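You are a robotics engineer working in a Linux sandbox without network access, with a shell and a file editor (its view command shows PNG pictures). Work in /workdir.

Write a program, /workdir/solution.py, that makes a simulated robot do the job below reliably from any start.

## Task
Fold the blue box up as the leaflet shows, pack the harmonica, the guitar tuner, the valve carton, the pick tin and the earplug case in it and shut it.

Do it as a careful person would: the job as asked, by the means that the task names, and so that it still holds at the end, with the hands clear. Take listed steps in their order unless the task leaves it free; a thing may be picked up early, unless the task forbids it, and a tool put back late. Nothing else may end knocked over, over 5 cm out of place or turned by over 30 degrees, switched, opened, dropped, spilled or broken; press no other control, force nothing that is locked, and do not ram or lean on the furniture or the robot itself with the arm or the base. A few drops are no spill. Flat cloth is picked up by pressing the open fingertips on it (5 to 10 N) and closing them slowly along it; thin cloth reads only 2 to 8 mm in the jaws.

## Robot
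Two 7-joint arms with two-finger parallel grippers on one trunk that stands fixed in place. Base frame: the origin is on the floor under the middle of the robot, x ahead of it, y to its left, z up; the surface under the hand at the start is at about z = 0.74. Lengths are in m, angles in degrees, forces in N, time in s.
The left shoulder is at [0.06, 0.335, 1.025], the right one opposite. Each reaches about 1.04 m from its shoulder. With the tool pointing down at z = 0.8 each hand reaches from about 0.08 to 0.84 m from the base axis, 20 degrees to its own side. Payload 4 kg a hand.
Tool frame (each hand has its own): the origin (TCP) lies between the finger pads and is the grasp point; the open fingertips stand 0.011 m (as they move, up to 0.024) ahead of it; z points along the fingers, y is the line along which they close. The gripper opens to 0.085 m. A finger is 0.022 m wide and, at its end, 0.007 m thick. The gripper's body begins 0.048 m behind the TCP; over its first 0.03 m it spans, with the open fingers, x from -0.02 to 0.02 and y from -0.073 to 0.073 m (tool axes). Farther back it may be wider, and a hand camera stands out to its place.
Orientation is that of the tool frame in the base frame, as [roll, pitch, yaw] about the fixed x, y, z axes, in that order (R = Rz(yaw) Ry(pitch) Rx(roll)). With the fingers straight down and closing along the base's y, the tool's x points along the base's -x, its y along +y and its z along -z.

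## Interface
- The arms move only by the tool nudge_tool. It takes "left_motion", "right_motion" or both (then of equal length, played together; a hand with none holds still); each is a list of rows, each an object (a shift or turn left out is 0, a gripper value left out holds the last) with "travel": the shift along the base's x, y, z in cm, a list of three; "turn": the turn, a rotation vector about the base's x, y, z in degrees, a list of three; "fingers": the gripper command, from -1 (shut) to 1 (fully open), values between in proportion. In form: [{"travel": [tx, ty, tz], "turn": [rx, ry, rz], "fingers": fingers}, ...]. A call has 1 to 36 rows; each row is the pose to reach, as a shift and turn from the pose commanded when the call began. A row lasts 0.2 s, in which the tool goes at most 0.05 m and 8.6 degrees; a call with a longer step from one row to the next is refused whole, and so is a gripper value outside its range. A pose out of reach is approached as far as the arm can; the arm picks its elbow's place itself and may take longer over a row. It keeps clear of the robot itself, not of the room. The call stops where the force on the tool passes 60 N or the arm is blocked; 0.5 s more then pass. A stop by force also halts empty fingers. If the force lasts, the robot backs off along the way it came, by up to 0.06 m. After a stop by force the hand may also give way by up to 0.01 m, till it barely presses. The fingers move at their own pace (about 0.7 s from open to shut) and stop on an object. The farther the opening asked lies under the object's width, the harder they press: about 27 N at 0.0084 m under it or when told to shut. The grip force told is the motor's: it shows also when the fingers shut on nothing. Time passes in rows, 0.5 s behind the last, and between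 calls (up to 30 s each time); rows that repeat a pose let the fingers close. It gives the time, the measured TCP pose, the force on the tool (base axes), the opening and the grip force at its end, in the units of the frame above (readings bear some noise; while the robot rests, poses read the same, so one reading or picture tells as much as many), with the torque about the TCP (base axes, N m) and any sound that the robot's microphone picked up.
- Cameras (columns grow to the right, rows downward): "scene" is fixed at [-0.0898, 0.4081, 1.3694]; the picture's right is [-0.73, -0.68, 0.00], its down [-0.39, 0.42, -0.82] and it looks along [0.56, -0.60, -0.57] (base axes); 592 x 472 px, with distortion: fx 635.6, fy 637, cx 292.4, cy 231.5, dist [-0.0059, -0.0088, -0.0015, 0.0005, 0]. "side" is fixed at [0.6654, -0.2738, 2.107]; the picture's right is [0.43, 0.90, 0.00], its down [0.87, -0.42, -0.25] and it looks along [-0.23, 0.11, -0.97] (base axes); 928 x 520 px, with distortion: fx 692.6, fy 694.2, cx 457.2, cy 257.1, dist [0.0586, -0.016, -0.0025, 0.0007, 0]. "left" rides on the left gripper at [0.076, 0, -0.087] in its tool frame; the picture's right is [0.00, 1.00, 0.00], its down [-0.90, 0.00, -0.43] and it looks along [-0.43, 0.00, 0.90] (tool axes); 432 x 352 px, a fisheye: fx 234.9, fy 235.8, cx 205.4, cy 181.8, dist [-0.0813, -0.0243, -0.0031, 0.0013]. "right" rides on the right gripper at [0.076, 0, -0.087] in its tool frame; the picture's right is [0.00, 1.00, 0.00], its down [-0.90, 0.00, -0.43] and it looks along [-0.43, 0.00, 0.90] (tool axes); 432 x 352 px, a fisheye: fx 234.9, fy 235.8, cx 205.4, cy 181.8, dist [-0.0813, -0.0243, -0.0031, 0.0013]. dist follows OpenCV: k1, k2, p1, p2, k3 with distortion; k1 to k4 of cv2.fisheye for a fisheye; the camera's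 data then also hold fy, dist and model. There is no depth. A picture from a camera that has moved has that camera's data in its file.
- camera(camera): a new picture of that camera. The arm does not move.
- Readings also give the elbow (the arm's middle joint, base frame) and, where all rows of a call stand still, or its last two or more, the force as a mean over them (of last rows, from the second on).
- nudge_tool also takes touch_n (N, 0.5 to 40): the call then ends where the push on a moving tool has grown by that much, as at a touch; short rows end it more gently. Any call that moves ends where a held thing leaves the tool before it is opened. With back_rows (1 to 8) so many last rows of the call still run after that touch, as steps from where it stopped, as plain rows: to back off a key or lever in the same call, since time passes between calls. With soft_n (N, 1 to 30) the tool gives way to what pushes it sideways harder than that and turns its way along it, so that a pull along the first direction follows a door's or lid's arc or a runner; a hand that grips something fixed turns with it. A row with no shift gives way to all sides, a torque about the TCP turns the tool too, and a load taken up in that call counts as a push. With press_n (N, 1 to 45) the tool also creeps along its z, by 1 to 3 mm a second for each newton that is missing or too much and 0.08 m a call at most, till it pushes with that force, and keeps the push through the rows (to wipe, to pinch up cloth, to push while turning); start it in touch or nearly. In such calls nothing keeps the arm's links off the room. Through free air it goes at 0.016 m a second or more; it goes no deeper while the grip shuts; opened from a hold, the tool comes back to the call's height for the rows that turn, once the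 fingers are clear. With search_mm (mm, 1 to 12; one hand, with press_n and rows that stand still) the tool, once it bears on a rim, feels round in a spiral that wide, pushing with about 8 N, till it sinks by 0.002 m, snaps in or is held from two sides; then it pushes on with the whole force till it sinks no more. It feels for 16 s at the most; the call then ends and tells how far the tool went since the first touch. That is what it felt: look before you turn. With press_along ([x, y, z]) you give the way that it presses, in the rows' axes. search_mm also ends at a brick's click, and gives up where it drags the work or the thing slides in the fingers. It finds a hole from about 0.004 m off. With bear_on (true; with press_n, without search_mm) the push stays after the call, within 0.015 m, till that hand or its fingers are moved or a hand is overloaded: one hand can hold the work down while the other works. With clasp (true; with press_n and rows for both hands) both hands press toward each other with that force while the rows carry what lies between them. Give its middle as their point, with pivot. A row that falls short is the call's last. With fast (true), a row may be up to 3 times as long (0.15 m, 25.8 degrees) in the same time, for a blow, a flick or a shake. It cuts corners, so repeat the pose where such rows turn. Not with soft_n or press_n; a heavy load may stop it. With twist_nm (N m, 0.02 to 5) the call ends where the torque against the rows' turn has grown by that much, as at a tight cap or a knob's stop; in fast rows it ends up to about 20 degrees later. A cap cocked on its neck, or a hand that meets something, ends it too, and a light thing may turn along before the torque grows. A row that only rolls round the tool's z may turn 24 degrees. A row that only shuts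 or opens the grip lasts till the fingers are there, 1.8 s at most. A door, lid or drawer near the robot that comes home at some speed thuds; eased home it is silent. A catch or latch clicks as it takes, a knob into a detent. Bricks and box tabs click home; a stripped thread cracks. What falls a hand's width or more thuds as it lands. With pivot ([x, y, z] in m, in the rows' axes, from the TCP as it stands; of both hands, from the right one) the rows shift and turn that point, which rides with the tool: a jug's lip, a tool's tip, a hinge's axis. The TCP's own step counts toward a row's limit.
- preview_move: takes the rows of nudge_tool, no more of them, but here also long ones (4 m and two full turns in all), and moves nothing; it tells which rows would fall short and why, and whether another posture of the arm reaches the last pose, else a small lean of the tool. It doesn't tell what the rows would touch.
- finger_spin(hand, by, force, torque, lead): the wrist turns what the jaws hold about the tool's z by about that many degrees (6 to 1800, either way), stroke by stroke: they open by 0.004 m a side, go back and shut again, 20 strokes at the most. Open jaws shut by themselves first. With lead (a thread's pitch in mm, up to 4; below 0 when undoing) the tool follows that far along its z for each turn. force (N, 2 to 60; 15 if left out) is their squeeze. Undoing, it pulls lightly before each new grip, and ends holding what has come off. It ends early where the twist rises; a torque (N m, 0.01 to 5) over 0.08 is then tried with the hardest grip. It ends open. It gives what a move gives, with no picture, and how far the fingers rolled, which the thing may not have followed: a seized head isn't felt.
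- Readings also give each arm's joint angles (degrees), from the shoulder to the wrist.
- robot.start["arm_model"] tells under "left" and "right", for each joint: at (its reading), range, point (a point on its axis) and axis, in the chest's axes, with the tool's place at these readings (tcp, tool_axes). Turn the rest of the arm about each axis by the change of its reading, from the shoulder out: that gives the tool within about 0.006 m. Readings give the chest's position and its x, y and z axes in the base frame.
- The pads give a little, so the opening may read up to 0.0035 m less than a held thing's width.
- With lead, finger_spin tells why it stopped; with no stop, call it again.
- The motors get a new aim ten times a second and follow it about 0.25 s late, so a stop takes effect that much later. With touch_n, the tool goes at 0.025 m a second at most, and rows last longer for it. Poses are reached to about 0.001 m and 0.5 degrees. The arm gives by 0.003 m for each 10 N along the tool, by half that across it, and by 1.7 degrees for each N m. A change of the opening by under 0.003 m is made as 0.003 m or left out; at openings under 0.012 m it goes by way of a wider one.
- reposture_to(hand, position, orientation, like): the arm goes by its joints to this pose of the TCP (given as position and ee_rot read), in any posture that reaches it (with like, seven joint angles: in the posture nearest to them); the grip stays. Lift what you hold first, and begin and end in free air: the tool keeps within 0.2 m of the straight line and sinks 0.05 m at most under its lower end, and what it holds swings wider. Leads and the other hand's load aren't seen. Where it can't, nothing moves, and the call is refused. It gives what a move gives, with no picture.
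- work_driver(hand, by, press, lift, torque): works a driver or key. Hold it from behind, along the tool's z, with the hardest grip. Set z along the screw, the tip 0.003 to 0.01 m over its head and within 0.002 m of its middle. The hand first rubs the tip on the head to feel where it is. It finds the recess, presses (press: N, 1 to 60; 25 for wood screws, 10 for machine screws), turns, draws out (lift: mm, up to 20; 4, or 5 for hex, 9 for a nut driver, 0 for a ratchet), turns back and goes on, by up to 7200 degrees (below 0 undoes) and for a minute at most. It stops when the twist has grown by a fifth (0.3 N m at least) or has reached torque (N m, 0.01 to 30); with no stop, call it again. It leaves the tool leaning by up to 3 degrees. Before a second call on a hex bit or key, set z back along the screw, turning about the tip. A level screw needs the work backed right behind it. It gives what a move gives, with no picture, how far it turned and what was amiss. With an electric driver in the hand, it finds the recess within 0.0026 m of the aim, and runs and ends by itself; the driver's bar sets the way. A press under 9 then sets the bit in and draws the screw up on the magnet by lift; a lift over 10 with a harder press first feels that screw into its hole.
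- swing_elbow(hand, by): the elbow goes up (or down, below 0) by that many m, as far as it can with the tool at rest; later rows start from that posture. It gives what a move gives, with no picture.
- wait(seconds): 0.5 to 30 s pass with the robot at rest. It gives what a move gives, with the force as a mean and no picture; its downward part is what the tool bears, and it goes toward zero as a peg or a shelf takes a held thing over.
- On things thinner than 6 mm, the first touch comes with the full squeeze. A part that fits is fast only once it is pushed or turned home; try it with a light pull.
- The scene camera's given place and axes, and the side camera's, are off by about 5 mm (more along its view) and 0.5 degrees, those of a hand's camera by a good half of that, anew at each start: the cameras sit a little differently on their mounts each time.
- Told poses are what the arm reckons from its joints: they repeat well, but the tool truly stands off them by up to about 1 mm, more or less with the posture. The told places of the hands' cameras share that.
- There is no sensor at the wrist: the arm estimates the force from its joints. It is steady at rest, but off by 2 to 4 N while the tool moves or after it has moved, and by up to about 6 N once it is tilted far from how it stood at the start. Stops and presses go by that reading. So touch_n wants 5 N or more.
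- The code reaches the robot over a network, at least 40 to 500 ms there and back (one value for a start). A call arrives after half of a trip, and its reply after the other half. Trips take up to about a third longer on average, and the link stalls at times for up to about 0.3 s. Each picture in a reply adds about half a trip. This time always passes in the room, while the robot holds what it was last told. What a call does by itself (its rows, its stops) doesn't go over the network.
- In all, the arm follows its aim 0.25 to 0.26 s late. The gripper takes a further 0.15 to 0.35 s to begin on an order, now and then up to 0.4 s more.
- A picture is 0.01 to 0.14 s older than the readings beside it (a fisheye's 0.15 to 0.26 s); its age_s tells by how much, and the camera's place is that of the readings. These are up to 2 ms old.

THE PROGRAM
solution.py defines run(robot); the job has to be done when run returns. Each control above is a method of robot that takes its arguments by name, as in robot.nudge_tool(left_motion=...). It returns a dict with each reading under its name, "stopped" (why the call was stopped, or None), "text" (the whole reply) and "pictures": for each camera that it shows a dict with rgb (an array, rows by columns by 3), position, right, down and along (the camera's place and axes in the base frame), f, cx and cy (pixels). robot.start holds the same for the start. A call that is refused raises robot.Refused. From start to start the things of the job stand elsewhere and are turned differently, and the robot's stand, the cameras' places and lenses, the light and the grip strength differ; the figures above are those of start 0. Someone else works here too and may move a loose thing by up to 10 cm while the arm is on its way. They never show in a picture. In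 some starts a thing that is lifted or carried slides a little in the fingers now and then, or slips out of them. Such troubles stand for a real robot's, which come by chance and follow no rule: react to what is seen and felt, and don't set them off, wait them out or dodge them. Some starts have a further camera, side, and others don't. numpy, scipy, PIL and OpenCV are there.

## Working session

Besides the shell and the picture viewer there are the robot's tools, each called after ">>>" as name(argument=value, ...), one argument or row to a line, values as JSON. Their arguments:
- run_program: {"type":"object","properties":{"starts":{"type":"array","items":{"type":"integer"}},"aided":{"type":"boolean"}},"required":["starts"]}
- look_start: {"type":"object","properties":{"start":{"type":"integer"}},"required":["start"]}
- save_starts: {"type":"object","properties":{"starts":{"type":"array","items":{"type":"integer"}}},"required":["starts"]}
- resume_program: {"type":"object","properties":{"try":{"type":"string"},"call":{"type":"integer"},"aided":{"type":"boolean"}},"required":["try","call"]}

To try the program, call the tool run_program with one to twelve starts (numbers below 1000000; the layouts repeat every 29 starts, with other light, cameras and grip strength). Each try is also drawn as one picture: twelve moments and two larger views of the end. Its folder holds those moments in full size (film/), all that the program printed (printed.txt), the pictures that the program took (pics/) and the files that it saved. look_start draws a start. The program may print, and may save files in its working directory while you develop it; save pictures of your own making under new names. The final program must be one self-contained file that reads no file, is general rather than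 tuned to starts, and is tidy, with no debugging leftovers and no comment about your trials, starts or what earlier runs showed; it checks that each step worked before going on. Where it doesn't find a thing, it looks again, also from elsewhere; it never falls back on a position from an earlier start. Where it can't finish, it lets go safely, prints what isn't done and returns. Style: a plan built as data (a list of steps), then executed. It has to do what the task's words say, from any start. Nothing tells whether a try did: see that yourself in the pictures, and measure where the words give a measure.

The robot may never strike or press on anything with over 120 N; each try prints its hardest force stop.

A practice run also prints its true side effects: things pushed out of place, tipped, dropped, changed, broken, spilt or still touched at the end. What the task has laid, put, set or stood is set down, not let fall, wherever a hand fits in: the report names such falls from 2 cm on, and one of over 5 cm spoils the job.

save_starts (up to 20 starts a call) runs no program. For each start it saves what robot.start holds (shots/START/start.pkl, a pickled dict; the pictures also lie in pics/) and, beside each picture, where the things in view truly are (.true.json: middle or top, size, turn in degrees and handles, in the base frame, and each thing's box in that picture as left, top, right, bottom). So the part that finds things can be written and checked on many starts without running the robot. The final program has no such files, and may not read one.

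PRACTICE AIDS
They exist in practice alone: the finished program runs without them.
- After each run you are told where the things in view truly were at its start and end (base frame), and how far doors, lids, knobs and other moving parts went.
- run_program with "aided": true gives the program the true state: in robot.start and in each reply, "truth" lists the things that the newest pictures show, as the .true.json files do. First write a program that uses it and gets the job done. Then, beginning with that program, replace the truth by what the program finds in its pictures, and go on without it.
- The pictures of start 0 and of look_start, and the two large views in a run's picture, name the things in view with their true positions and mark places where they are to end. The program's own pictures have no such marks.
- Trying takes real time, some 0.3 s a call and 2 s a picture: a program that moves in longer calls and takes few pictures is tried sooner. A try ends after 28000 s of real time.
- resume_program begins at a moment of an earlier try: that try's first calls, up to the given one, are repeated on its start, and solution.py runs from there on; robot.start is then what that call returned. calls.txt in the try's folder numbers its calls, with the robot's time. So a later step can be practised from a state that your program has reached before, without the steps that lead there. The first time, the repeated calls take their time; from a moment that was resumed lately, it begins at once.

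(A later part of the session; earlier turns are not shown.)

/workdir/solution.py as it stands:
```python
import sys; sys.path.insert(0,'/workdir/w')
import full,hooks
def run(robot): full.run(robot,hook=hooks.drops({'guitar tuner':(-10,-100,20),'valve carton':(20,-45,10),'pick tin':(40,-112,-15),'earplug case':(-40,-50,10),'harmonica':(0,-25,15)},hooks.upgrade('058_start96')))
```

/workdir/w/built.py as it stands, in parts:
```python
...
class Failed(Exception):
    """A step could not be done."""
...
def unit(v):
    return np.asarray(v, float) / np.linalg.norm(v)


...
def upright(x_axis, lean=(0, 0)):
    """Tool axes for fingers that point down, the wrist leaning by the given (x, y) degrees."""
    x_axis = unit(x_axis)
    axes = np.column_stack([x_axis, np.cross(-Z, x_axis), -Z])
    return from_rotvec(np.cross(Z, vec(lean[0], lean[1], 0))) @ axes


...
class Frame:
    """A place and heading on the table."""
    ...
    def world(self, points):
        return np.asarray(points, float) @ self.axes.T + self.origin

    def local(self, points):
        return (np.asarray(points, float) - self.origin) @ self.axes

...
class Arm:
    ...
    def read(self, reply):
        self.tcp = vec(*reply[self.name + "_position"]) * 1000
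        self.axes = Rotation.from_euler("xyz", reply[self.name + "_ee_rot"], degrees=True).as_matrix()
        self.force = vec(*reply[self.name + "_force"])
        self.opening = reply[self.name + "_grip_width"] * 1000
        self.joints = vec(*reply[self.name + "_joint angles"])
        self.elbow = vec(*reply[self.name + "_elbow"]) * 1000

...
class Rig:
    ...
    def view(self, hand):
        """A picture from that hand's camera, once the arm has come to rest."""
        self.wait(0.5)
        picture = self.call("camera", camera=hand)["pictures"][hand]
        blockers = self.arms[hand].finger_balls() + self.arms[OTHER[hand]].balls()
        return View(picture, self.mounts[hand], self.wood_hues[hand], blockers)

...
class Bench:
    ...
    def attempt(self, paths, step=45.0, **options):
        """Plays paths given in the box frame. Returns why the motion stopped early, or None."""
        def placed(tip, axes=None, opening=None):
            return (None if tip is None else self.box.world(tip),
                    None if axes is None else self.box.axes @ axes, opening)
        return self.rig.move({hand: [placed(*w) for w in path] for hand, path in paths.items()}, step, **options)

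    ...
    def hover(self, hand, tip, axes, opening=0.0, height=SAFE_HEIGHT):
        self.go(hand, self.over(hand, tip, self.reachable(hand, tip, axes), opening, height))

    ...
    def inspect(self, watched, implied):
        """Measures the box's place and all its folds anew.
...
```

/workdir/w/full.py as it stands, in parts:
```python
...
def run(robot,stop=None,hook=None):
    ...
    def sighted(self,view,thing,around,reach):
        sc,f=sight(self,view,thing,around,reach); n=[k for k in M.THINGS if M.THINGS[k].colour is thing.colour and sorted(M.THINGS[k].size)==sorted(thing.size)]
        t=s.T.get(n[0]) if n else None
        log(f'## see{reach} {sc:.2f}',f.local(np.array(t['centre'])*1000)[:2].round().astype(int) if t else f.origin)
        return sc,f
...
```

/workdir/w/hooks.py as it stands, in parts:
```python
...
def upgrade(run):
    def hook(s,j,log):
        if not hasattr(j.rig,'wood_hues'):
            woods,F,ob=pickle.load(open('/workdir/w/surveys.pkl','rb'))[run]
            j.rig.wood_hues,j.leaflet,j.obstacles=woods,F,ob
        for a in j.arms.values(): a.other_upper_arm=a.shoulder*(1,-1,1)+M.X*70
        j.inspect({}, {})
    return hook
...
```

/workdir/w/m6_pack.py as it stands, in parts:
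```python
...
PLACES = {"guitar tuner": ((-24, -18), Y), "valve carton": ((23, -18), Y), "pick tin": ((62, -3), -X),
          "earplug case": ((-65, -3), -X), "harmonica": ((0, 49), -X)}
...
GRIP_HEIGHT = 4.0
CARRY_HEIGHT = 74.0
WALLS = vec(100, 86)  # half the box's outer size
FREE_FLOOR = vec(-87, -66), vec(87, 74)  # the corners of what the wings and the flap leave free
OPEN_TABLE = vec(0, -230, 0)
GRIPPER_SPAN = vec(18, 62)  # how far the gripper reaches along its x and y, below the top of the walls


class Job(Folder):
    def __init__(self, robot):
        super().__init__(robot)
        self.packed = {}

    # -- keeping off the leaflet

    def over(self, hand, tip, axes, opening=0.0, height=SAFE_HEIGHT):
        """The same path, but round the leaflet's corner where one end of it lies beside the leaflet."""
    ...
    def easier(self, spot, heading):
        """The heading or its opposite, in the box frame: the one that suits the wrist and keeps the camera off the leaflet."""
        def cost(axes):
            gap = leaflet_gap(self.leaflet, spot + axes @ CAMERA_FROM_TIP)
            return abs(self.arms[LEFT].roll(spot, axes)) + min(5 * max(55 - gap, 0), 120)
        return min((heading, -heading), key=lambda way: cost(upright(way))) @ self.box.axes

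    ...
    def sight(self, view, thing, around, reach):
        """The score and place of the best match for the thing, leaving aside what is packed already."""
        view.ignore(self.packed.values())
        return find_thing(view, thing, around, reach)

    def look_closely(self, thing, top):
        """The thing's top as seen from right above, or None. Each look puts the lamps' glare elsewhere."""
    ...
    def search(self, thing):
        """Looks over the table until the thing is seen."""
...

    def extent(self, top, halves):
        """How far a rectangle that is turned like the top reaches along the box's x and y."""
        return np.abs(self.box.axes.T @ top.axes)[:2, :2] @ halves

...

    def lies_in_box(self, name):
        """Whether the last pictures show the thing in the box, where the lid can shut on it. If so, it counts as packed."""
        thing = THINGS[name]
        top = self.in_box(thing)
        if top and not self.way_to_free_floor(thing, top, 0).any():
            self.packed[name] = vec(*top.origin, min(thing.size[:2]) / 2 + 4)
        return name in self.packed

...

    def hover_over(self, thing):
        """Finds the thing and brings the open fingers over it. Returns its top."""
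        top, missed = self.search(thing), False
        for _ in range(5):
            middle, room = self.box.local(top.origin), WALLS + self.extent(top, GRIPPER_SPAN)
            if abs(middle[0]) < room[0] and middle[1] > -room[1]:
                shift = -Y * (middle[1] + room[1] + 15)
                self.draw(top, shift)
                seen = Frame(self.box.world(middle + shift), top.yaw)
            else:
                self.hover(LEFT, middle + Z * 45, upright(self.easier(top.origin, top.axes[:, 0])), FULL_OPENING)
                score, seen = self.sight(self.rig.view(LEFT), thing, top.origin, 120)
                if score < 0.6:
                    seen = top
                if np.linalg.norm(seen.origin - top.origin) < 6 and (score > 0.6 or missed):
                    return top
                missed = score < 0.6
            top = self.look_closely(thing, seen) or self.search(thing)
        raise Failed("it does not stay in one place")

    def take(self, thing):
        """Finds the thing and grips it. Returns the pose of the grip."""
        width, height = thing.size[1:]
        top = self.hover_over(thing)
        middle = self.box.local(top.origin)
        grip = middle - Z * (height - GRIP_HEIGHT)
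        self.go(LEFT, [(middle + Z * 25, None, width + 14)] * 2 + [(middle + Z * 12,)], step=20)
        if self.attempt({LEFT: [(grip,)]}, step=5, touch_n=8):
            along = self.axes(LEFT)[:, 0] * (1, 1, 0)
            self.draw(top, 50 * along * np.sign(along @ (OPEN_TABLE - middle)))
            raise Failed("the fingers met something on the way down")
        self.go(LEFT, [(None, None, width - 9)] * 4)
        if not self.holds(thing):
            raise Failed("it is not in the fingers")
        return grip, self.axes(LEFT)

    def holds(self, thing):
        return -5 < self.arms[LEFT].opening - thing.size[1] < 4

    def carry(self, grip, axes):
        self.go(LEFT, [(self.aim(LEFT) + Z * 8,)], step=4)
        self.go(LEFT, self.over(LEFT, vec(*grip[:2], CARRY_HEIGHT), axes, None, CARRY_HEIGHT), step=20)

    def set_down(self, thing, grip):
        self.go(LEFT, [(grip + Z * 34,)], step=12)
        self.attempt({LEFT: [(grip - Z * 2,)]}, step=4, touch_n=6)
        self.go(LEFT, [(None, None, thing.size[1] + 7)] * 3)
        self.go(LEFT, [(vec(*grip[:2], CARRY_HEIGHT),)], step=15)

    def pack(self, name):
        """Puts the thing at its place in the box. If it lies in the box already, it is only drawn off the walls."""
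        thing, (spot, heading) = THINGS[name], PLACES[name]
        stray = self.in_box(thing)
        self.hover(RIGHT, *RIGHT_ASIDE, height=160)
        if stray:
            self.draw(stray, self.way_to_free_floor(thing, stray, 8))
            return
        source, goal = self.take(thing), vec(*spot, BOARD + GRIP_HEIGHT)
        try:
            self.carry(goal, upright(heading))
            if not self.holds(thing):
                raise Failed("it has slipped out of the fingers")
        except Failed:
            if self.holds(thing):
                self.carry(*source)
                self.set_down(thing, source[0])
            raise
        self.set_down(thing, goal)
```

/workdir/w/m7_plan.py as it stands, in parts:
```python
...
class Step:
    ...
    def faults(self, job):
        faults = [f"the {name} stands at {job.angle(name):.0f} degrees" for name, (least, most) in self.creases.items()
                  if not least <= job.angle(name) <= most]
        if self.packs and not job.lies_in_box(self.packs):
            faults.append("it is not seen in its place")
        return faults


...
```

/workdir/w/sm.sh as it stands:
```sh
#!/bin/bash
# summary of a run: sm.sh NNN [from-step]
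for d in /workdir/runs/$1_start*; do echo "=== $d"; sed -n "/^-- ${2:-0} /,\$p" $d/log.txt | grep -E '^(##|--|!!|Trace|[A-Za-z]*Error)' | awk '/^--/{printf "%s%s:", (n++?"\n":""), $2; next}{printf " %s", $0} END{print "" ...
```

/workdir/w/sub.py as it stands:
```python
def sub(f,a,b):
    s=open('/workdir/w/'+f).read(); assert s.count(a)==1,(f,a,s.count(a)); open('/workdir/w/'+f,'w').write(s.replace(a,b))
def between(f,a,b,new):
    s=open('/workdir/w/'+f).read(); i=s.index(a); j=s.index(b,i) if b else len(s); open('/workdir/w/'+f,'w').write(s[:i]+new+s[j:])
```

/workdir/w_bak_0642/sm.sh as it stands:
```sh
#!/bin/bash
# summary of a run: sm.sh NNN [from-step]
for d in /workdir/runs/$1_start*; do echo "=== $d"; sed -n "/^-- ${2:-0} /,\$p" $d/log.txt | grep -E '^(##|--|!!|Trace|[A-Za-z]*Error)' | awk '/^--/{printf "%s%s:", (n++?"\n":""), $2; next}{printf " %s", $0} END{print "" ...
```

View /workdir/w/a.png

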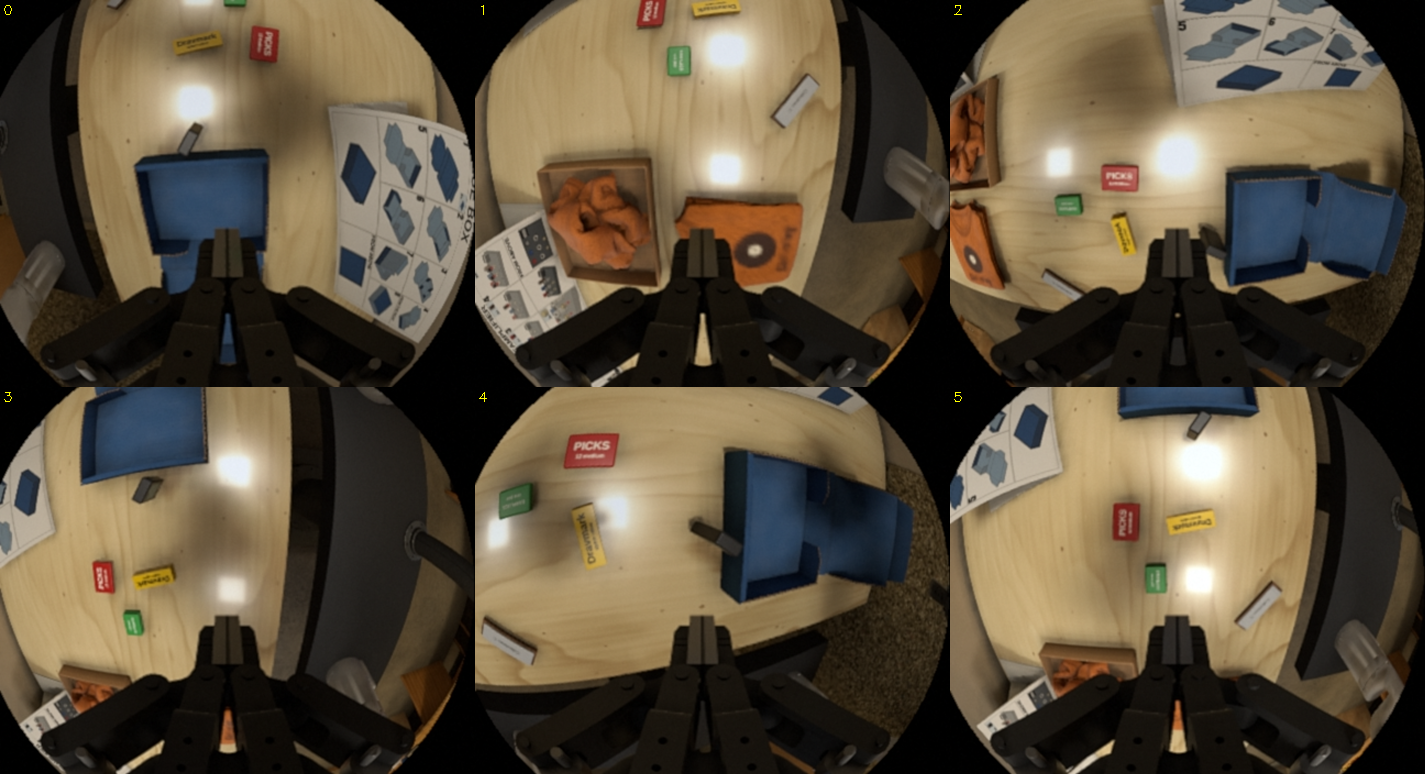

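```bash
cd /workdir/w; sed -i "s/'guitar tuner':(-10,-100,20)/'guitar tuner':(-10,-35,20)/" ../solution.py; sed -i "s/log(f'## see{reach} {sc:.2f}'/(reach!=100 or sc>0.5) and log(f'## see{reach} {sc:.2f}'/" full.py
```

```text
(no output)
```

>>> resume_program(
  try="058_start96",
  call=359,
  aided=true,
)

```text
start 96: the program ran to its end; ended at 1077 s after 97 calls; force stops 0; side effects: valve carton was dropped, not set down; guitar tuner was dropped, not set down; guitar tuner was let fall 7 cm into its place; valve carton was let fall 7 cm into its place; picture: runs/060_start96/film.png
truly, at the start (base frame, m): blue box middle [0.423, -0.178, 0.741], turned 154.0 degrees; harmonica middle [0.334, 0.234, 0.749], turned 53.0 degrees; blue box inside top [0.422, -0.179, 0.743], turned 154.0 degrees; guitar tuner middle [0.436, 0.252, 0.748], turned 101.0 degrees; valve carton middle [0.459, 0.087, 0.752], turned 12.0 degrees; pick tin middle [0.557, 0.087, 0.749], turned -94.0 degrees; earplug case middle [0.513, 0.181, 0.749], turned 91.0 degrees; folded orange t-shirt middle [0.413, 0.49, 0.771], turned -89.0 degrees; orange t-shirt middle [0.665, 0.445, 0.778], its own corners (two of the hem, then the upper outer ends) [[0.653, 0.426, 0.745], [0.662, 0.477, 0.746], [0.635, 0.533, 0.745], [0.726, 0.395, 0.745]], the middle of its top edge [0.658, 0.47, 0.813], 18% lying open; folded orange t-shirt middle [0.423, 0.495, 0.75], turned -91.0 degrees; card tray middle [0.665, 0.455, 0.762], turned -90.0 degrees; blue box left side middle [0.534, -0.231, 0.741], turned to 0.0 degrees (shut 90.0, open 0.0); blue box left front ear middle [0.58, -0.134, 0.741], turned to -0.0 degrees (shut 90.0, open 0.0); blue box front wall middle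 [0.47, -0.08, 0.741], turned to -0.0 degrees (shut 90.0, open 0.0); blue box wall top middle [0.483, -0.053, 0.741], turned to -0.0 degrees (shut 90.0, open 0.0); blue box left back ear middle [0.488, -0.328, 0.741], turned to 0.0 degrees (shut 90.0, open 0.0)
truly, at the end (base frame, m): blue box middle [0.468, -0.171, 0.741], turned -177.0 degrees; harmonica middle [0.334, 0.234, 0.749], turned 53.0 degrees; blue box inside top [0.468, -0.173, 0.743], turned -177.0 degrees; guitar tuner middle [0.478, -0.151, 0.751], turned 115.0 degrees; valve carton middle [0.398, -0.148, 0.755], turned -65.0 degrees; pick tin middle [0.557, 0.087, 0.749], turned -94.0 degrees; earplug case middle [0.513, 0.181, 0.749], turned 91.0 degrees; blue box wall top middle [0.464, -0.093, 0.794], turned to 92.6 degrees (shut 90.0, open 0.0); blue box lid flap middle [0.482, -0.416, 0.892], turned to 45.5 degrees (shut 90.0, open 0.0); blue box right lid wing middle [0.389, -0.349, 0.84], turned to 97.2 degrees (shut 90.0, open 0.0); blue box lid middle [0.479, -0.354, 0.822], turned to 0.1 degrees (shut 90.0, open 0.0); blue box left lid wing middle [0.568, -0.339, 0.84], turned to 95.6 degrees (shut 90.0, open 0.0); blue box front wall middle [0.464, -0.089, 0.768], turned to 89.5 degrees (shut 90.0, open 0.0); blue box inner wall middle [0.464, -0.096, 0.768], turned to 86.6 degrees (shut 90.0, open 0.0); blue box right back ear middle [0.406, -0.254, 0.768], turned to 88.6 degrees (shut 90.0, open 0.0); blue box left back ear middle [0.54, -0.247, 0.768], turned to 87.2 degrees (shut 90.0, open 0.0)
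truly, parts that move: blue box left side turns from 90 (shut) to 0 (open) degrees: 0 at the start, 0 to 89.6 on the way, 89.6 at the end; blue box left front ear turns from 90 (shut) to 0 (open) degrees: -0 at the start, -0 to -0 on the way, -0 at the end; blue box front wall turns from 90 (shut) to 0 (open) degrees: -0 at the start, -0 to 89.5 on the way, 89.5 at the end; blue box wall top turns from 90 (shut) to 0 (open) degrees: -0 at the start, -0 to 92.7 on the way, 92.6 at the end; blue box left back ear turns from 90 (shut) to 0 (open) degrees: 0 at the start, 0 to 87.2 on the way, 87.2 at the end; blue box right lid wing turns from 90 (shut) to 0 (open) degrees: 97.2 at the start, 97.2 to 97.2 on the way, 97.2 at the end; blue box lid turns from 90 (shut) to 0 (open) degrees: 0.1 at the start, 0.1 to 0.1 on the way, 0.1 at the end; blue box lid flap turns from 90 (shut) to 0 (open) degrees: 45.5 at the start, 45.5 to 45.5 on the way, 45.5 at the end
NOT DONE 23 pack the valve carton True
```

```bash
cd /workdir/w; ./sm.sh 060 22 2500 | sed -E 's/box\([^)]*\) err\([^)]*\) [0-9.]+ [0-9.]+ fwg[^ ]* nw[^ ]* flap[^ ]* bw[^ ]* lid[^ ]*/|/g'
```

```text
=== /workdir/runs/060_start96
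22: see300 0.41 [ 6 -2] see300 1.38 [-2 -1] see120 1.77 [-1 -1] see120 1.90 [-2 -2] !! dropped at (-10, -35, 20) !! Failed: dropped on purpose box(468,-172,184) err(0.4,1.1,0.5) 0.09 0.07 ffe90 nfe90 fwg95/96 nw97/97 flap46/46 bw39/38 lid-1/0 see100 1.63 [-2  0] see100 1.43 [4 0] see100 1.22 [7 1] lies False true [-12. -34.  11.] yaw -69 tilt 0 see100 1.63 [-2  0] see100 1.43 [4 0] see100 1.22 [7 1] box(468,-172,184) err(0.5,0.9,0.6) 0.10 0.07 ffe90 nfe90 fwg95/96 nw97/97 flap46/46 bw39/38 lid-1/0 see100 0.91 [-4  4] see100 0.80 [-13   8] see100 0.62 [-20  13] see100 1.55 [2 2] see100 1.29 [5 1] see100 0.96 [7 2] lies True true [-12. -20.  11.] yaw -69 tilt 0
23: see100 0.59 [229 -76] see300 2.80 [ 1 -1] see120 1.83 [ 2 -1] see120 3.23 [1 0] !! dropped at (20, -45, 10) !! Failed: dropped on purpose box(468,-172,184) err(0.2,1.2,0.5) 0.10 0.08 ffe90 nfe90 fwg95/96 nw97/97 flap46/46 bw39/38 lid-1/0 see100 2.41 [ 3 -2] see100 2.22 [-7  5] see100 2.04 [-13  13] see100 3.19 [0 0] see100 3.25 [3 3] see100 3.14 [8 6] lies False true [ 70. -30.  15.] yaw 111 tilt 180 see100 2.41 [ 3 -2] see100 2.22 [-7  5] see100 2.04 [-13  13] see100 3.19 [0 0] see100 3.25 [3 3] see100 3.14 [8 6] box(468,-172,183) err(0.2,0.8,0.5) 0.11 0.08 ffe90 nfe90 fwg95/96 nw97/97 flap46/46 bw39/38 lid-0/0 see100 2.14 [ 1 -2] see100 2.22 [-8  6] see100 2.30 [-15  13] see100 3.20 [-1  0] see100 3.32 [3 3] see100 3.16 [9 6] lies False true [ 69. -28.  15.] yaw 112 tilt 180 see100 2.14 [ 1 -2] see100 2.22 [-8  6] see100 2.30 [-15  13] see100 3.20 [-1  0] see100 3.32 [3 3] see100 3.16 [9 6] box(468,-172,184) err(0.4,0.8,0.5) 0.11 0.08 ffe90 nfe90 fwg95/96 nw97/97 flap46/46 bw39/38 lid-0/0 see100 2.27 [ 0 -2] see100 2.10 [-9  6] see100 2.20 [-15  13] see100 3.24 [-1  1] see100 3.33 [3 4] see100 3.21 [9 5] lies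 False true [ 69. -28.  15.] yaw 111 tilt 180 see100 2.27 [ 0 -2] see100 2.10 [-9  6] see100 2.20 [-15  13] see100 3.24 [-1  1] see100 3.33 [3 4] see100 3.21 [9 5] box(468,-172,183) err(0.2,0.9,0.5) 0.11 0.08 ffe90 nfe90 fwg95/96 nw97/97 flap46/46 bw39/38 lid0/0 see100 2.31 [ 1 -3] see100 2.10 [-8  5] see100 2.17 [-15  13] see100 3.22 [-2 -1] see100 3.30 [2 2] see100 3.19 [9 4] lies False true [ 68. -28.  15.] yaw 112 tilt 180
```

```bash
cd /workdir/w; python - <<'E'
from sub import *
between('m6_pack.py',"WALLS = vec","class Job",'''OPEN_TABLE = vec(0, -230, 0)
WALLS = vec(100, 86)  # half the box's outer size
FREE_FLOOR = vec(-87, -66), vec(87, 74)  # the corners of what the wings and the flap leave free
GRIPPER_SPAN = vec(16, 56)  # how far the gripper reaches along its x and y, below the top of the walls


''')
sub('m6_pack.py',"        self.packed = {}\n","        self.handled, self.packed = set(), {}\n")
between('m6_pack.py',"    def extent(","    def holds(",'''    def is_inside(self, top):
        return (abs(self.box.local(top.origin)[:2]) < WALLS).all()

    def find_inside(self, thing):
        """The thing's top if the last pictures show it in the box, on the floor or on other things."""
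        levels = [[self.sight(view, thing, self.box.world(Z * (BOARD + level + thing.size[2])), 100) for view in self.views]
                  for level in (0, 10, 20)]
        score, top = max(max(levels, key=lambda matches: sum(score for score, _ in matches)), key=lambda match: match[0])
        return top if score > 0.8 and self.is_inside(top) else None

    def extent(self, top, halves):
        """How far a rectangle that is turned like the top reaches along the box's x and y."""
        return np.abs(self.box.axes.T @ top.axes)[:2, :2] @ halves

    def is_packed(self, name):
        """Whether the hand has left the thing in the box, and the last pictures show it where the lid can shut on it."""
        thing = THINGS[name]
        top = self.find_inside(thing) if name in self.handled else None
        if top:
            middle, halves = self.box.local(top.origin)[:2], self.extent(top, thing.size[:2] / 2)
            if (middle - halves > FREE_FLOOR[0]).all() and (middle + halves < FREE_FLOOR[1]).all():
                self.packed[name] = vec(*top.origin, min(thing.size[:2]) / 2 + 4)
        return name in self.packed

    # -- moving things

    def way_off_walls(self, thing, top):
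        """The shift that the thing needs for the gripper to fit between it and the walls of the box."""
        middle, halves = self.box.local(top.origin)[:2], self.extent(top, thing.size[:2] / 2)
        span = self.extent(top, GRIPPER_SPAN)
        if self.is_inside(top):
            room = np.maximum(span - 6, halves)
            return vec(*np.clip(middle, FREE_FLOOR[0] + room, FREE_FLOOR[1] - (room[0], halves[1])) - middle, 0)
        return -Y * max(middle[1] + WALLS[1] + span[1], 0) * (abs(middle[0]) < WALLS[0] + span[0])

    def draw(self, top, shift):
        """Draws a thing away from what is in the fingers' way, with the shut fingers pressed on its top."""
        spot, way = self.box.local(top.origin), unit(shift)
        self.hover(LEFT, vec(*spot[:2], 55), upright(self.easier(top.origin, self.box.axes @ way), way[:2] * 10))
        self.attempt({LEFT: [(vec(*spot[:2], 10),)]}, step=4, touch_n=7)
        self.go(LEFT, [(self.aim(LEFT) - Z * 2,), (self.aim(LEFT) - Z * 2 + shift,)], step=6)
        self.go(LEFT, [(self.tip(LEFT) + Z * 30,)], step=15)

    def hover_over(self, thing):
        """Finds the thing and brings the open fingers over it. Returns its top."""
        top, missed = self.find_inside(thing) or self.search(thing), False
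        for _ in range(5):
            middle, shift = self.box.local(top.origin), self.way_off_walls(thing, top)
            if shift.any():
                shift += unit(shift) * 8
                self.draw(top, shift)
                seen = Frame(self.box.world(middle + shift), top.yaw)
            else:
                self.hover(LEFT, middle + Z * 45, upright(self.easier(top.origin, top.axes[:, 0])), FULL_OPENING)
                score, seen = self.sight(self.rig.view(LEFT), thing, top.origin, 120)
                if score < 0.6:
                    seen = top
                if np.linalg.norm(seen.origin - top.origin) < 6 and (score > 0.6 or missed):
                    return top
                missed = score < 0.6
            top = self.look_closely(thing, seen) or self.search(thing)
        raise Failed("the fingers do not get over it")

    def take(self, thing):
        """Finds the thing and grips it. Returns the pose of the grip."""
        top, width = self.hover_over(thing), thing.size[1]
        middle, axes = self.box.local(top.origin), self.axes(LEFT)
        grip = vec(*middle[:2], GRIP_HEIGHT + BOARD * self.is_inside(top))
        self.go(LEFT, [(middle + Z * 25, None, width + 14)] * 2 + [(middle + Z * 12,)], step=20)
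        blocked = self.attempt({LEFT: [(grip,)]}, step=5, touch_n=8)
        if blocked and not self.is_inside(top):
            along = axes[:, 0] * (1, 1, 0)
            self.draw(top, along * np.copysign(50, along @ (OPEN_TABLE - middle)))
            raise Failed("the fingers met something on the way down")
        if blocked:
            self.go(LEFT, [(self.tip(LEFT) + Z * 2,)])
        self.go(LEFT, [(None, None, width - 9)] * 4)
        if not self.holds(thing):
            raise Failed("it is not in the fingers")
        return grip, axes

''')
between('m6_pack.py',"    def pack(self, name):",None,'''    def pack(self, name):
        """Puts the thing at its place in the box, or back where it was if the hand is stopped on the way."""
        thing, (spot, heading) = THINGS[name], PLACES[name]
        if self.find_inside(thing):
            self.handled.add(name)
        self.hover(RIGHT, *RIGHT_ASIDE, height=160)
        source, goal = self.take(thing), vec(*spot, BOARD + GRIP_HEIGHT)
        try:
            self.carry(goal, upright(heading))
            if not self.holds(thing):
                raise Failed("it has slipped out of the fingers")
        except Failed:
            if self.holds(thing):
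                self.carry(*source)
                self.set_down(thing, source[0])
            raise
        self.set_down(thing, goal)
        self.handled.add(name)
''')
# pass the stray on, so that it is looked for once
sub('m6_pack.py','''        if self.find_inside(thing):
            self.handled.add(name)
''','''        stray = self.find_inside(thing)
        if stray:
            self.handled.add(name)
''')
sub('m6_pack.py',"source, goal = self.take(thing), vec","source, goal = self.take(thing, stray or self.search(thing)), vec")
sub('m6_pack.py','''    def take(self, thing):
        """Finds the thing and grips it. Returns the pose of the grip."""
        top, width = self.hover_over(thing), thing.size[1]''','''    def take(self, thing, top):
        """Grips the thing. Returns the pose of the grip."""
        top, width = self.hover_over(thing, top), thing.size[1]''')
sub('m6_pack.py','''    def hover_over(self, thing):
        """Finds the thing and brings the open fingers over it. Returns its top."""
        top, missed = self.find_inside(thing) or self.search(thing), False''','''    def hover_over(self, thing, top):
        """Brings the open fingers over the thing, which may be moved meanwhile. Returns its top as last seen."""
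        missed = False''')
sub('m7_plan.py',"job.lies_in_box(","job.is_packed(")
s=open('hooks.py').read().replace('lies_in_box','is_packed').replace("        j.inspect({}, {})","        j.handled=set(j.packed); j.inspect({}, {})"); open('hooks.py','w').write(s)
sub('full.py',"(reach!=100 or sc>0.5)","(reach!=100)")
E
cat > sp.sh <<'E'
#!/bin/bash
./sm.sh $1 ${2:-22} ${3:-2500} | sed -E 's/box\([^)]*\) err\([^)]*\) [0-9.]+ [0-9.]+ (ffe.. nfe.. )?fwg[^ ]* nw[^ ]* flap[45][^ ]* bw[^ ]* lid[^ ]*/|/g; s/\[ +/[/g; s/ +/ /g'
E
chmod +x sp.sh; python -c "import dev"
```

```text
(no output)
```

>>> resume_program(
  try="058_start96",
  call=359,
  aided=true,
)

```text
start 96: the program ran to its end; ended at 1589 s after 359 calls; force stops 0; side effects: guitar tuner was dropped, not set down; guitar tuner was let fall 7 cm into its place; picture: runs/061_start96/film.png
truly, at the start (base frame, m): blue box middle [0.423, -0.178, 0.741], turned 154.0 degrees; harmonica middle [0.334, 0.234, 0.749], turned 53.0 degrees; blue box inside top [0.422, -0.179, 0.743], turned 154.0 degrees; guitar tuner middle [0.436, 0.252, 0.748], turned 101.0 degrees; valve carton middle [0.459, 0.087, 0.752], turned 12.0 degrees; pick tin middle [0.557, 0.087, 0.749], turned -94.0 degrees; earplug case middle [0.513, 0.181, 0.749], turned 91.0 degrees; folded orange t-shirt middle [0.413, 0.49, 0.771], turned -89.0 degrees; orange t-shirt middle [0.665, 0.445, 0.778], its own corners (two of the hem, then the upper outer ends) [[0.653, 0.426, 0.745], [0.662, 0.477, 0.746], [0.635, 0.533, 0.745], [0.726, 0.395, 0.745]], the middle of its top edge [0.658, 0.47, 0.813], 18% lying open; folded orange t-shirt middle [0.423, 0.495, 0.75], turned -91.0 degrees; card tray middle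 [0.665, 0.455, 0.762], turned -90.0 degrees; blue box left side middle [0.534, -0.231, 0.741], turned to 0.0 degrees (shut 90.0, open 0.0); blue box left front ear middle [0.58, -0.134, 0.741], turned to -0.0 degrees (shut 90.0, open 0.0); blue box front wall middle [0.47, -0.08, 0.741], turned to -0.0 degrees (shut 90.0, open 0.0); blue box wall top middle [0.483, -0.053, 0.741], turned to -0.0 degrees (shut 90.0, open 0.0); blue box left back ear middle [0.488, -0.328, 0.741], turned to 0.0 degrees (shut 90.0, open 0.0)
truly, at the end (base frame, m): blue box middle [0.47, -0.187, 0.741], turned -177.0 degrees; harmonica middle [0.471, -0.238, 0.752], turned -177.0 degrees; blue box inside top [0.47, -0.188, 0.743], turned -177.0 degrees; guitar tuner middle [0.493, -0.17, 0.751], turned 93.0 degrees; valve carton middle [0.446, -0.177, 0.755], turned -85.0 degrees; pick tin middle [0.408, -0.188, 0.752], turned -86.0 degrees; blue box wall top middle [0.467, -0.108, 0.794], turned to 91.9 degrees (shut 90.0, open 0.0); blue box lid flap middle [0.467, -0.118, 0.803], turned to 92.8 degrees (shut 90.0, open 0.0); blue box lid middle [0.471, -0.196, 0.81], turned to 81.9 degrees (shut 90.0, open 0.0); blue box front wall middle [0.466, -0.105, 0.768], turned to 89.5 degrees (shut 90.0, open 0.0); blue box inner wall middle [0.467, -0.112, 0.768], turned to 87.4 degrees (shut 90.0, open 0.0); blue box right lid wing middle [0.381, -0.193, 0.79], turned to 96.6 degrees (shut 90.0, open 0.0); blue box back wall middle [0.474, -0.27, 0.768], turned to 86.7 degrees (shut 90.0, open 0.0); blue box right back ear middle [0.407, -0.268, 0.768], turned to 89.4 degrees (shut 90.0, open 0.0); blue box left lid wing middle [0.56, -0.184, 0.79], turned to 95.8 degrees (shut 90.0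, open 0.0); blue box right side middle [0.374, -0.191, 0.768], turned to 89.5 degrees (shut 90.0, open 0.0)
truly, parts that move: blue box left side turns from 90 (shut) to 0 (open) degrees: 0 at the start, 0 to 89.6 on the way, 89.5 at the end; blue box left front ear turns from 90 (shut) to 0 (open) degrees: -0 at the start, -0 to 89.6 on the way, 89.6 at the end; blue box front wall turns from 90 (shut) to 0 (open) degrees: -0 at the start, -0 to 89.5 on the way, 89.5 at the end; blue box wall top turns from 90 (shut) to 0 (open) degrees: -0 at the start, -0 to 92.7 on the way, 91.9 at the end; blue box left back ear turns from 90 (shut) to 0 (open) degrees: 0 at the start, 0 to 90 on the way, 89.4 at the end; blue box right lid wing turns from 90 (shut) to 0 (open) degrees: 97.2 at the start, 96.6 to 97.2 on the way, 96.6 at the end; blue box lid turns from 90 (shut) to 0 (open) degrees: 0.1 at the start, -0.5 to 82.1 on the way, 81.9 at the end; blue box lid flap turns from 90 (shut) to 0 (open) degrees: 45.5 at the start, 45.5 to 98.2 on the way, 92.8 at the end
NOT DONE 27 shut the lid True
```

```bash
cd /workdir/w; ./sp.sh 061
```

```text
=== /workdir/runs/061_start96
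22: see300 0.42 [5 -2] see300 1.39 [-2 -2] see120 1.77 [0 -2] see120 1.89 [-2 -2] !! dropped at (-10, -35, 20) !! Failed: dropped on purpose | lies False true [-12. -34. 11.] yaw -68 tilt 0 see120 1.45 [1 -1] see120 1.54 [-1 -1] box(468,-172,184) err(0.4,0.8,0.6) 0.10 0.07 nfe90 fwg95/96 nw97/97 flap45/46 bw39/38 lid-1/0 lies True true [-25. -18. 11.] yaw -90 tilt 0
23: see300 2.91 [1 -1] see120 1.92 [2 -1] see120 3.26 [2 0] !! dropped at (20, -45, 10) !! Failed: dropped on purpose box(468,-172,184) err(0.5,0.7,0.6) 0.10 0.07 nfe90 fwg95/96 nw97/97 flap45/46 bw39/38 lid-1/0 lies False true [15. -38. 35.] yaw 98 tilt 39 see120 2.03 [4 -1] see120 1.75 [10 -2] see120 2.13 [4 -1] see120 1.85 [10 -2] box(468,-176,184) err(0.2,0.5,0.6) 0.10 0.07 nfe90 fwg95/96 nw98/97 flap45/46 bw38/37 lid-1/-0 lies False true [23. -26. 15.] yaw 90 tilt 0 see120 2.23 [0 -1] see120 1.95 [6 -2] box(468,-178,184) err(0.3,0.6,0.7) 0.11 0.07 nfe90 fwg95/96 nw98/97 flap45/46 bw37/36 lid-2/-0 lies True true [22. -22. 15.] yaw 90 tilt 0
24: see300 2.35 [-2 0] see120 1.44 [-1 0] see120 2.06 [-1 0] !! Failed: the left hand was stopped: stopped in row 5 (left hand): the held thing left the tool; the commanded pose is now the measured one box(468,-178,184) err(0.4,0.6,0.7) 0.10 0.07 nfe90 fwg95/96 nw98/97 flap45/46 bw37/36 lid-1/-0 lies False true [-105. -257. 9.] yaw 79 tilt 0 see300 2.33 [-2 0] see120 1.50 [-1 -1] see120 2.14 [-1 -1] box(468,-178,184) err(0.2,0.7,0.6) 0.10 0.07 nfe90 fwg95/96 nw98/97 flap45/46 bw37/36 lid-1/-0 lies True true [62. -3. 12.] yaw 90 tilt 0
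25: see300 2.18 [2 -1] see120 2.05 [0 -1] see120 1.88 [0 0] !! dropped at (-40, -50, 10) !! Failed: dropped on purpose box(468,-178,184) err(0.5,0.6,0.7) 0.10 0.08 nfe90 fwg95/96 nw98/97 flap45/46 bw37/36 lid-1/-0 lies False true [-77. -43. 12.] yaw -90 tilt 180 see120 2.21 [2 0] see120 2.12 [2 0] see120 2.14 [1 0] see120 1.64 [3 0] box(467,-178,184) err(0.6,0.7,0.7) 0.11 0.07 nfe90 fwg95/96 nw98/97 flap45/46 bw37/36 lid-1/-0 lies True true [-67. -2. 12.] yaw -90 tilt 180
26: see300 2.25 [1 -5] see120 1.79 [3 -2] see120 2.33 [3 -2] !! dropped at (0, -25, 15) !! Failed: dropped on purpose box(467,-178,184) err(0.5,0.6,0.7) 0.11 0.07 nfe90 fwg95/96 nw98/97 flap45/46 bw36/36 lid-0/-0 lies False true [-14. -28. 34.] yaw -142 tilt 9 see120 1.28 [2 -2] see120 1.06 [4 -2] | lies True true [2. 50. 12.] yaw 0 tilt 0
27: !! Failed: the lid does not go down box(469,-181,184) err(-0.7,2.0,-0.1) 0.10 0.06 fwg95/96 nw98/97 flap88/93 bw91/87 lid77/82 !! Failed: the lid does not go down box(469,-183,184) err(0.1,2.4,0.7) 0.10 0.06 fwg95/96 nw98/97 flap88/93 bw91/87 lid78/82 !! Failed: the lid does not go down box(470,-186,183) err(-0.2,2.4,0.3) 0.10 0.06 fwg94/96 nw98/97 flap88/93 bw91/87 lid77/82 !! Failed: the lid does not go down box(470,-189,183) err(-0.3,2.1,0.1) 0.09 0.06 fwg94/96 nw98/97 flap88/93 bw91/87 lid77/82
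```

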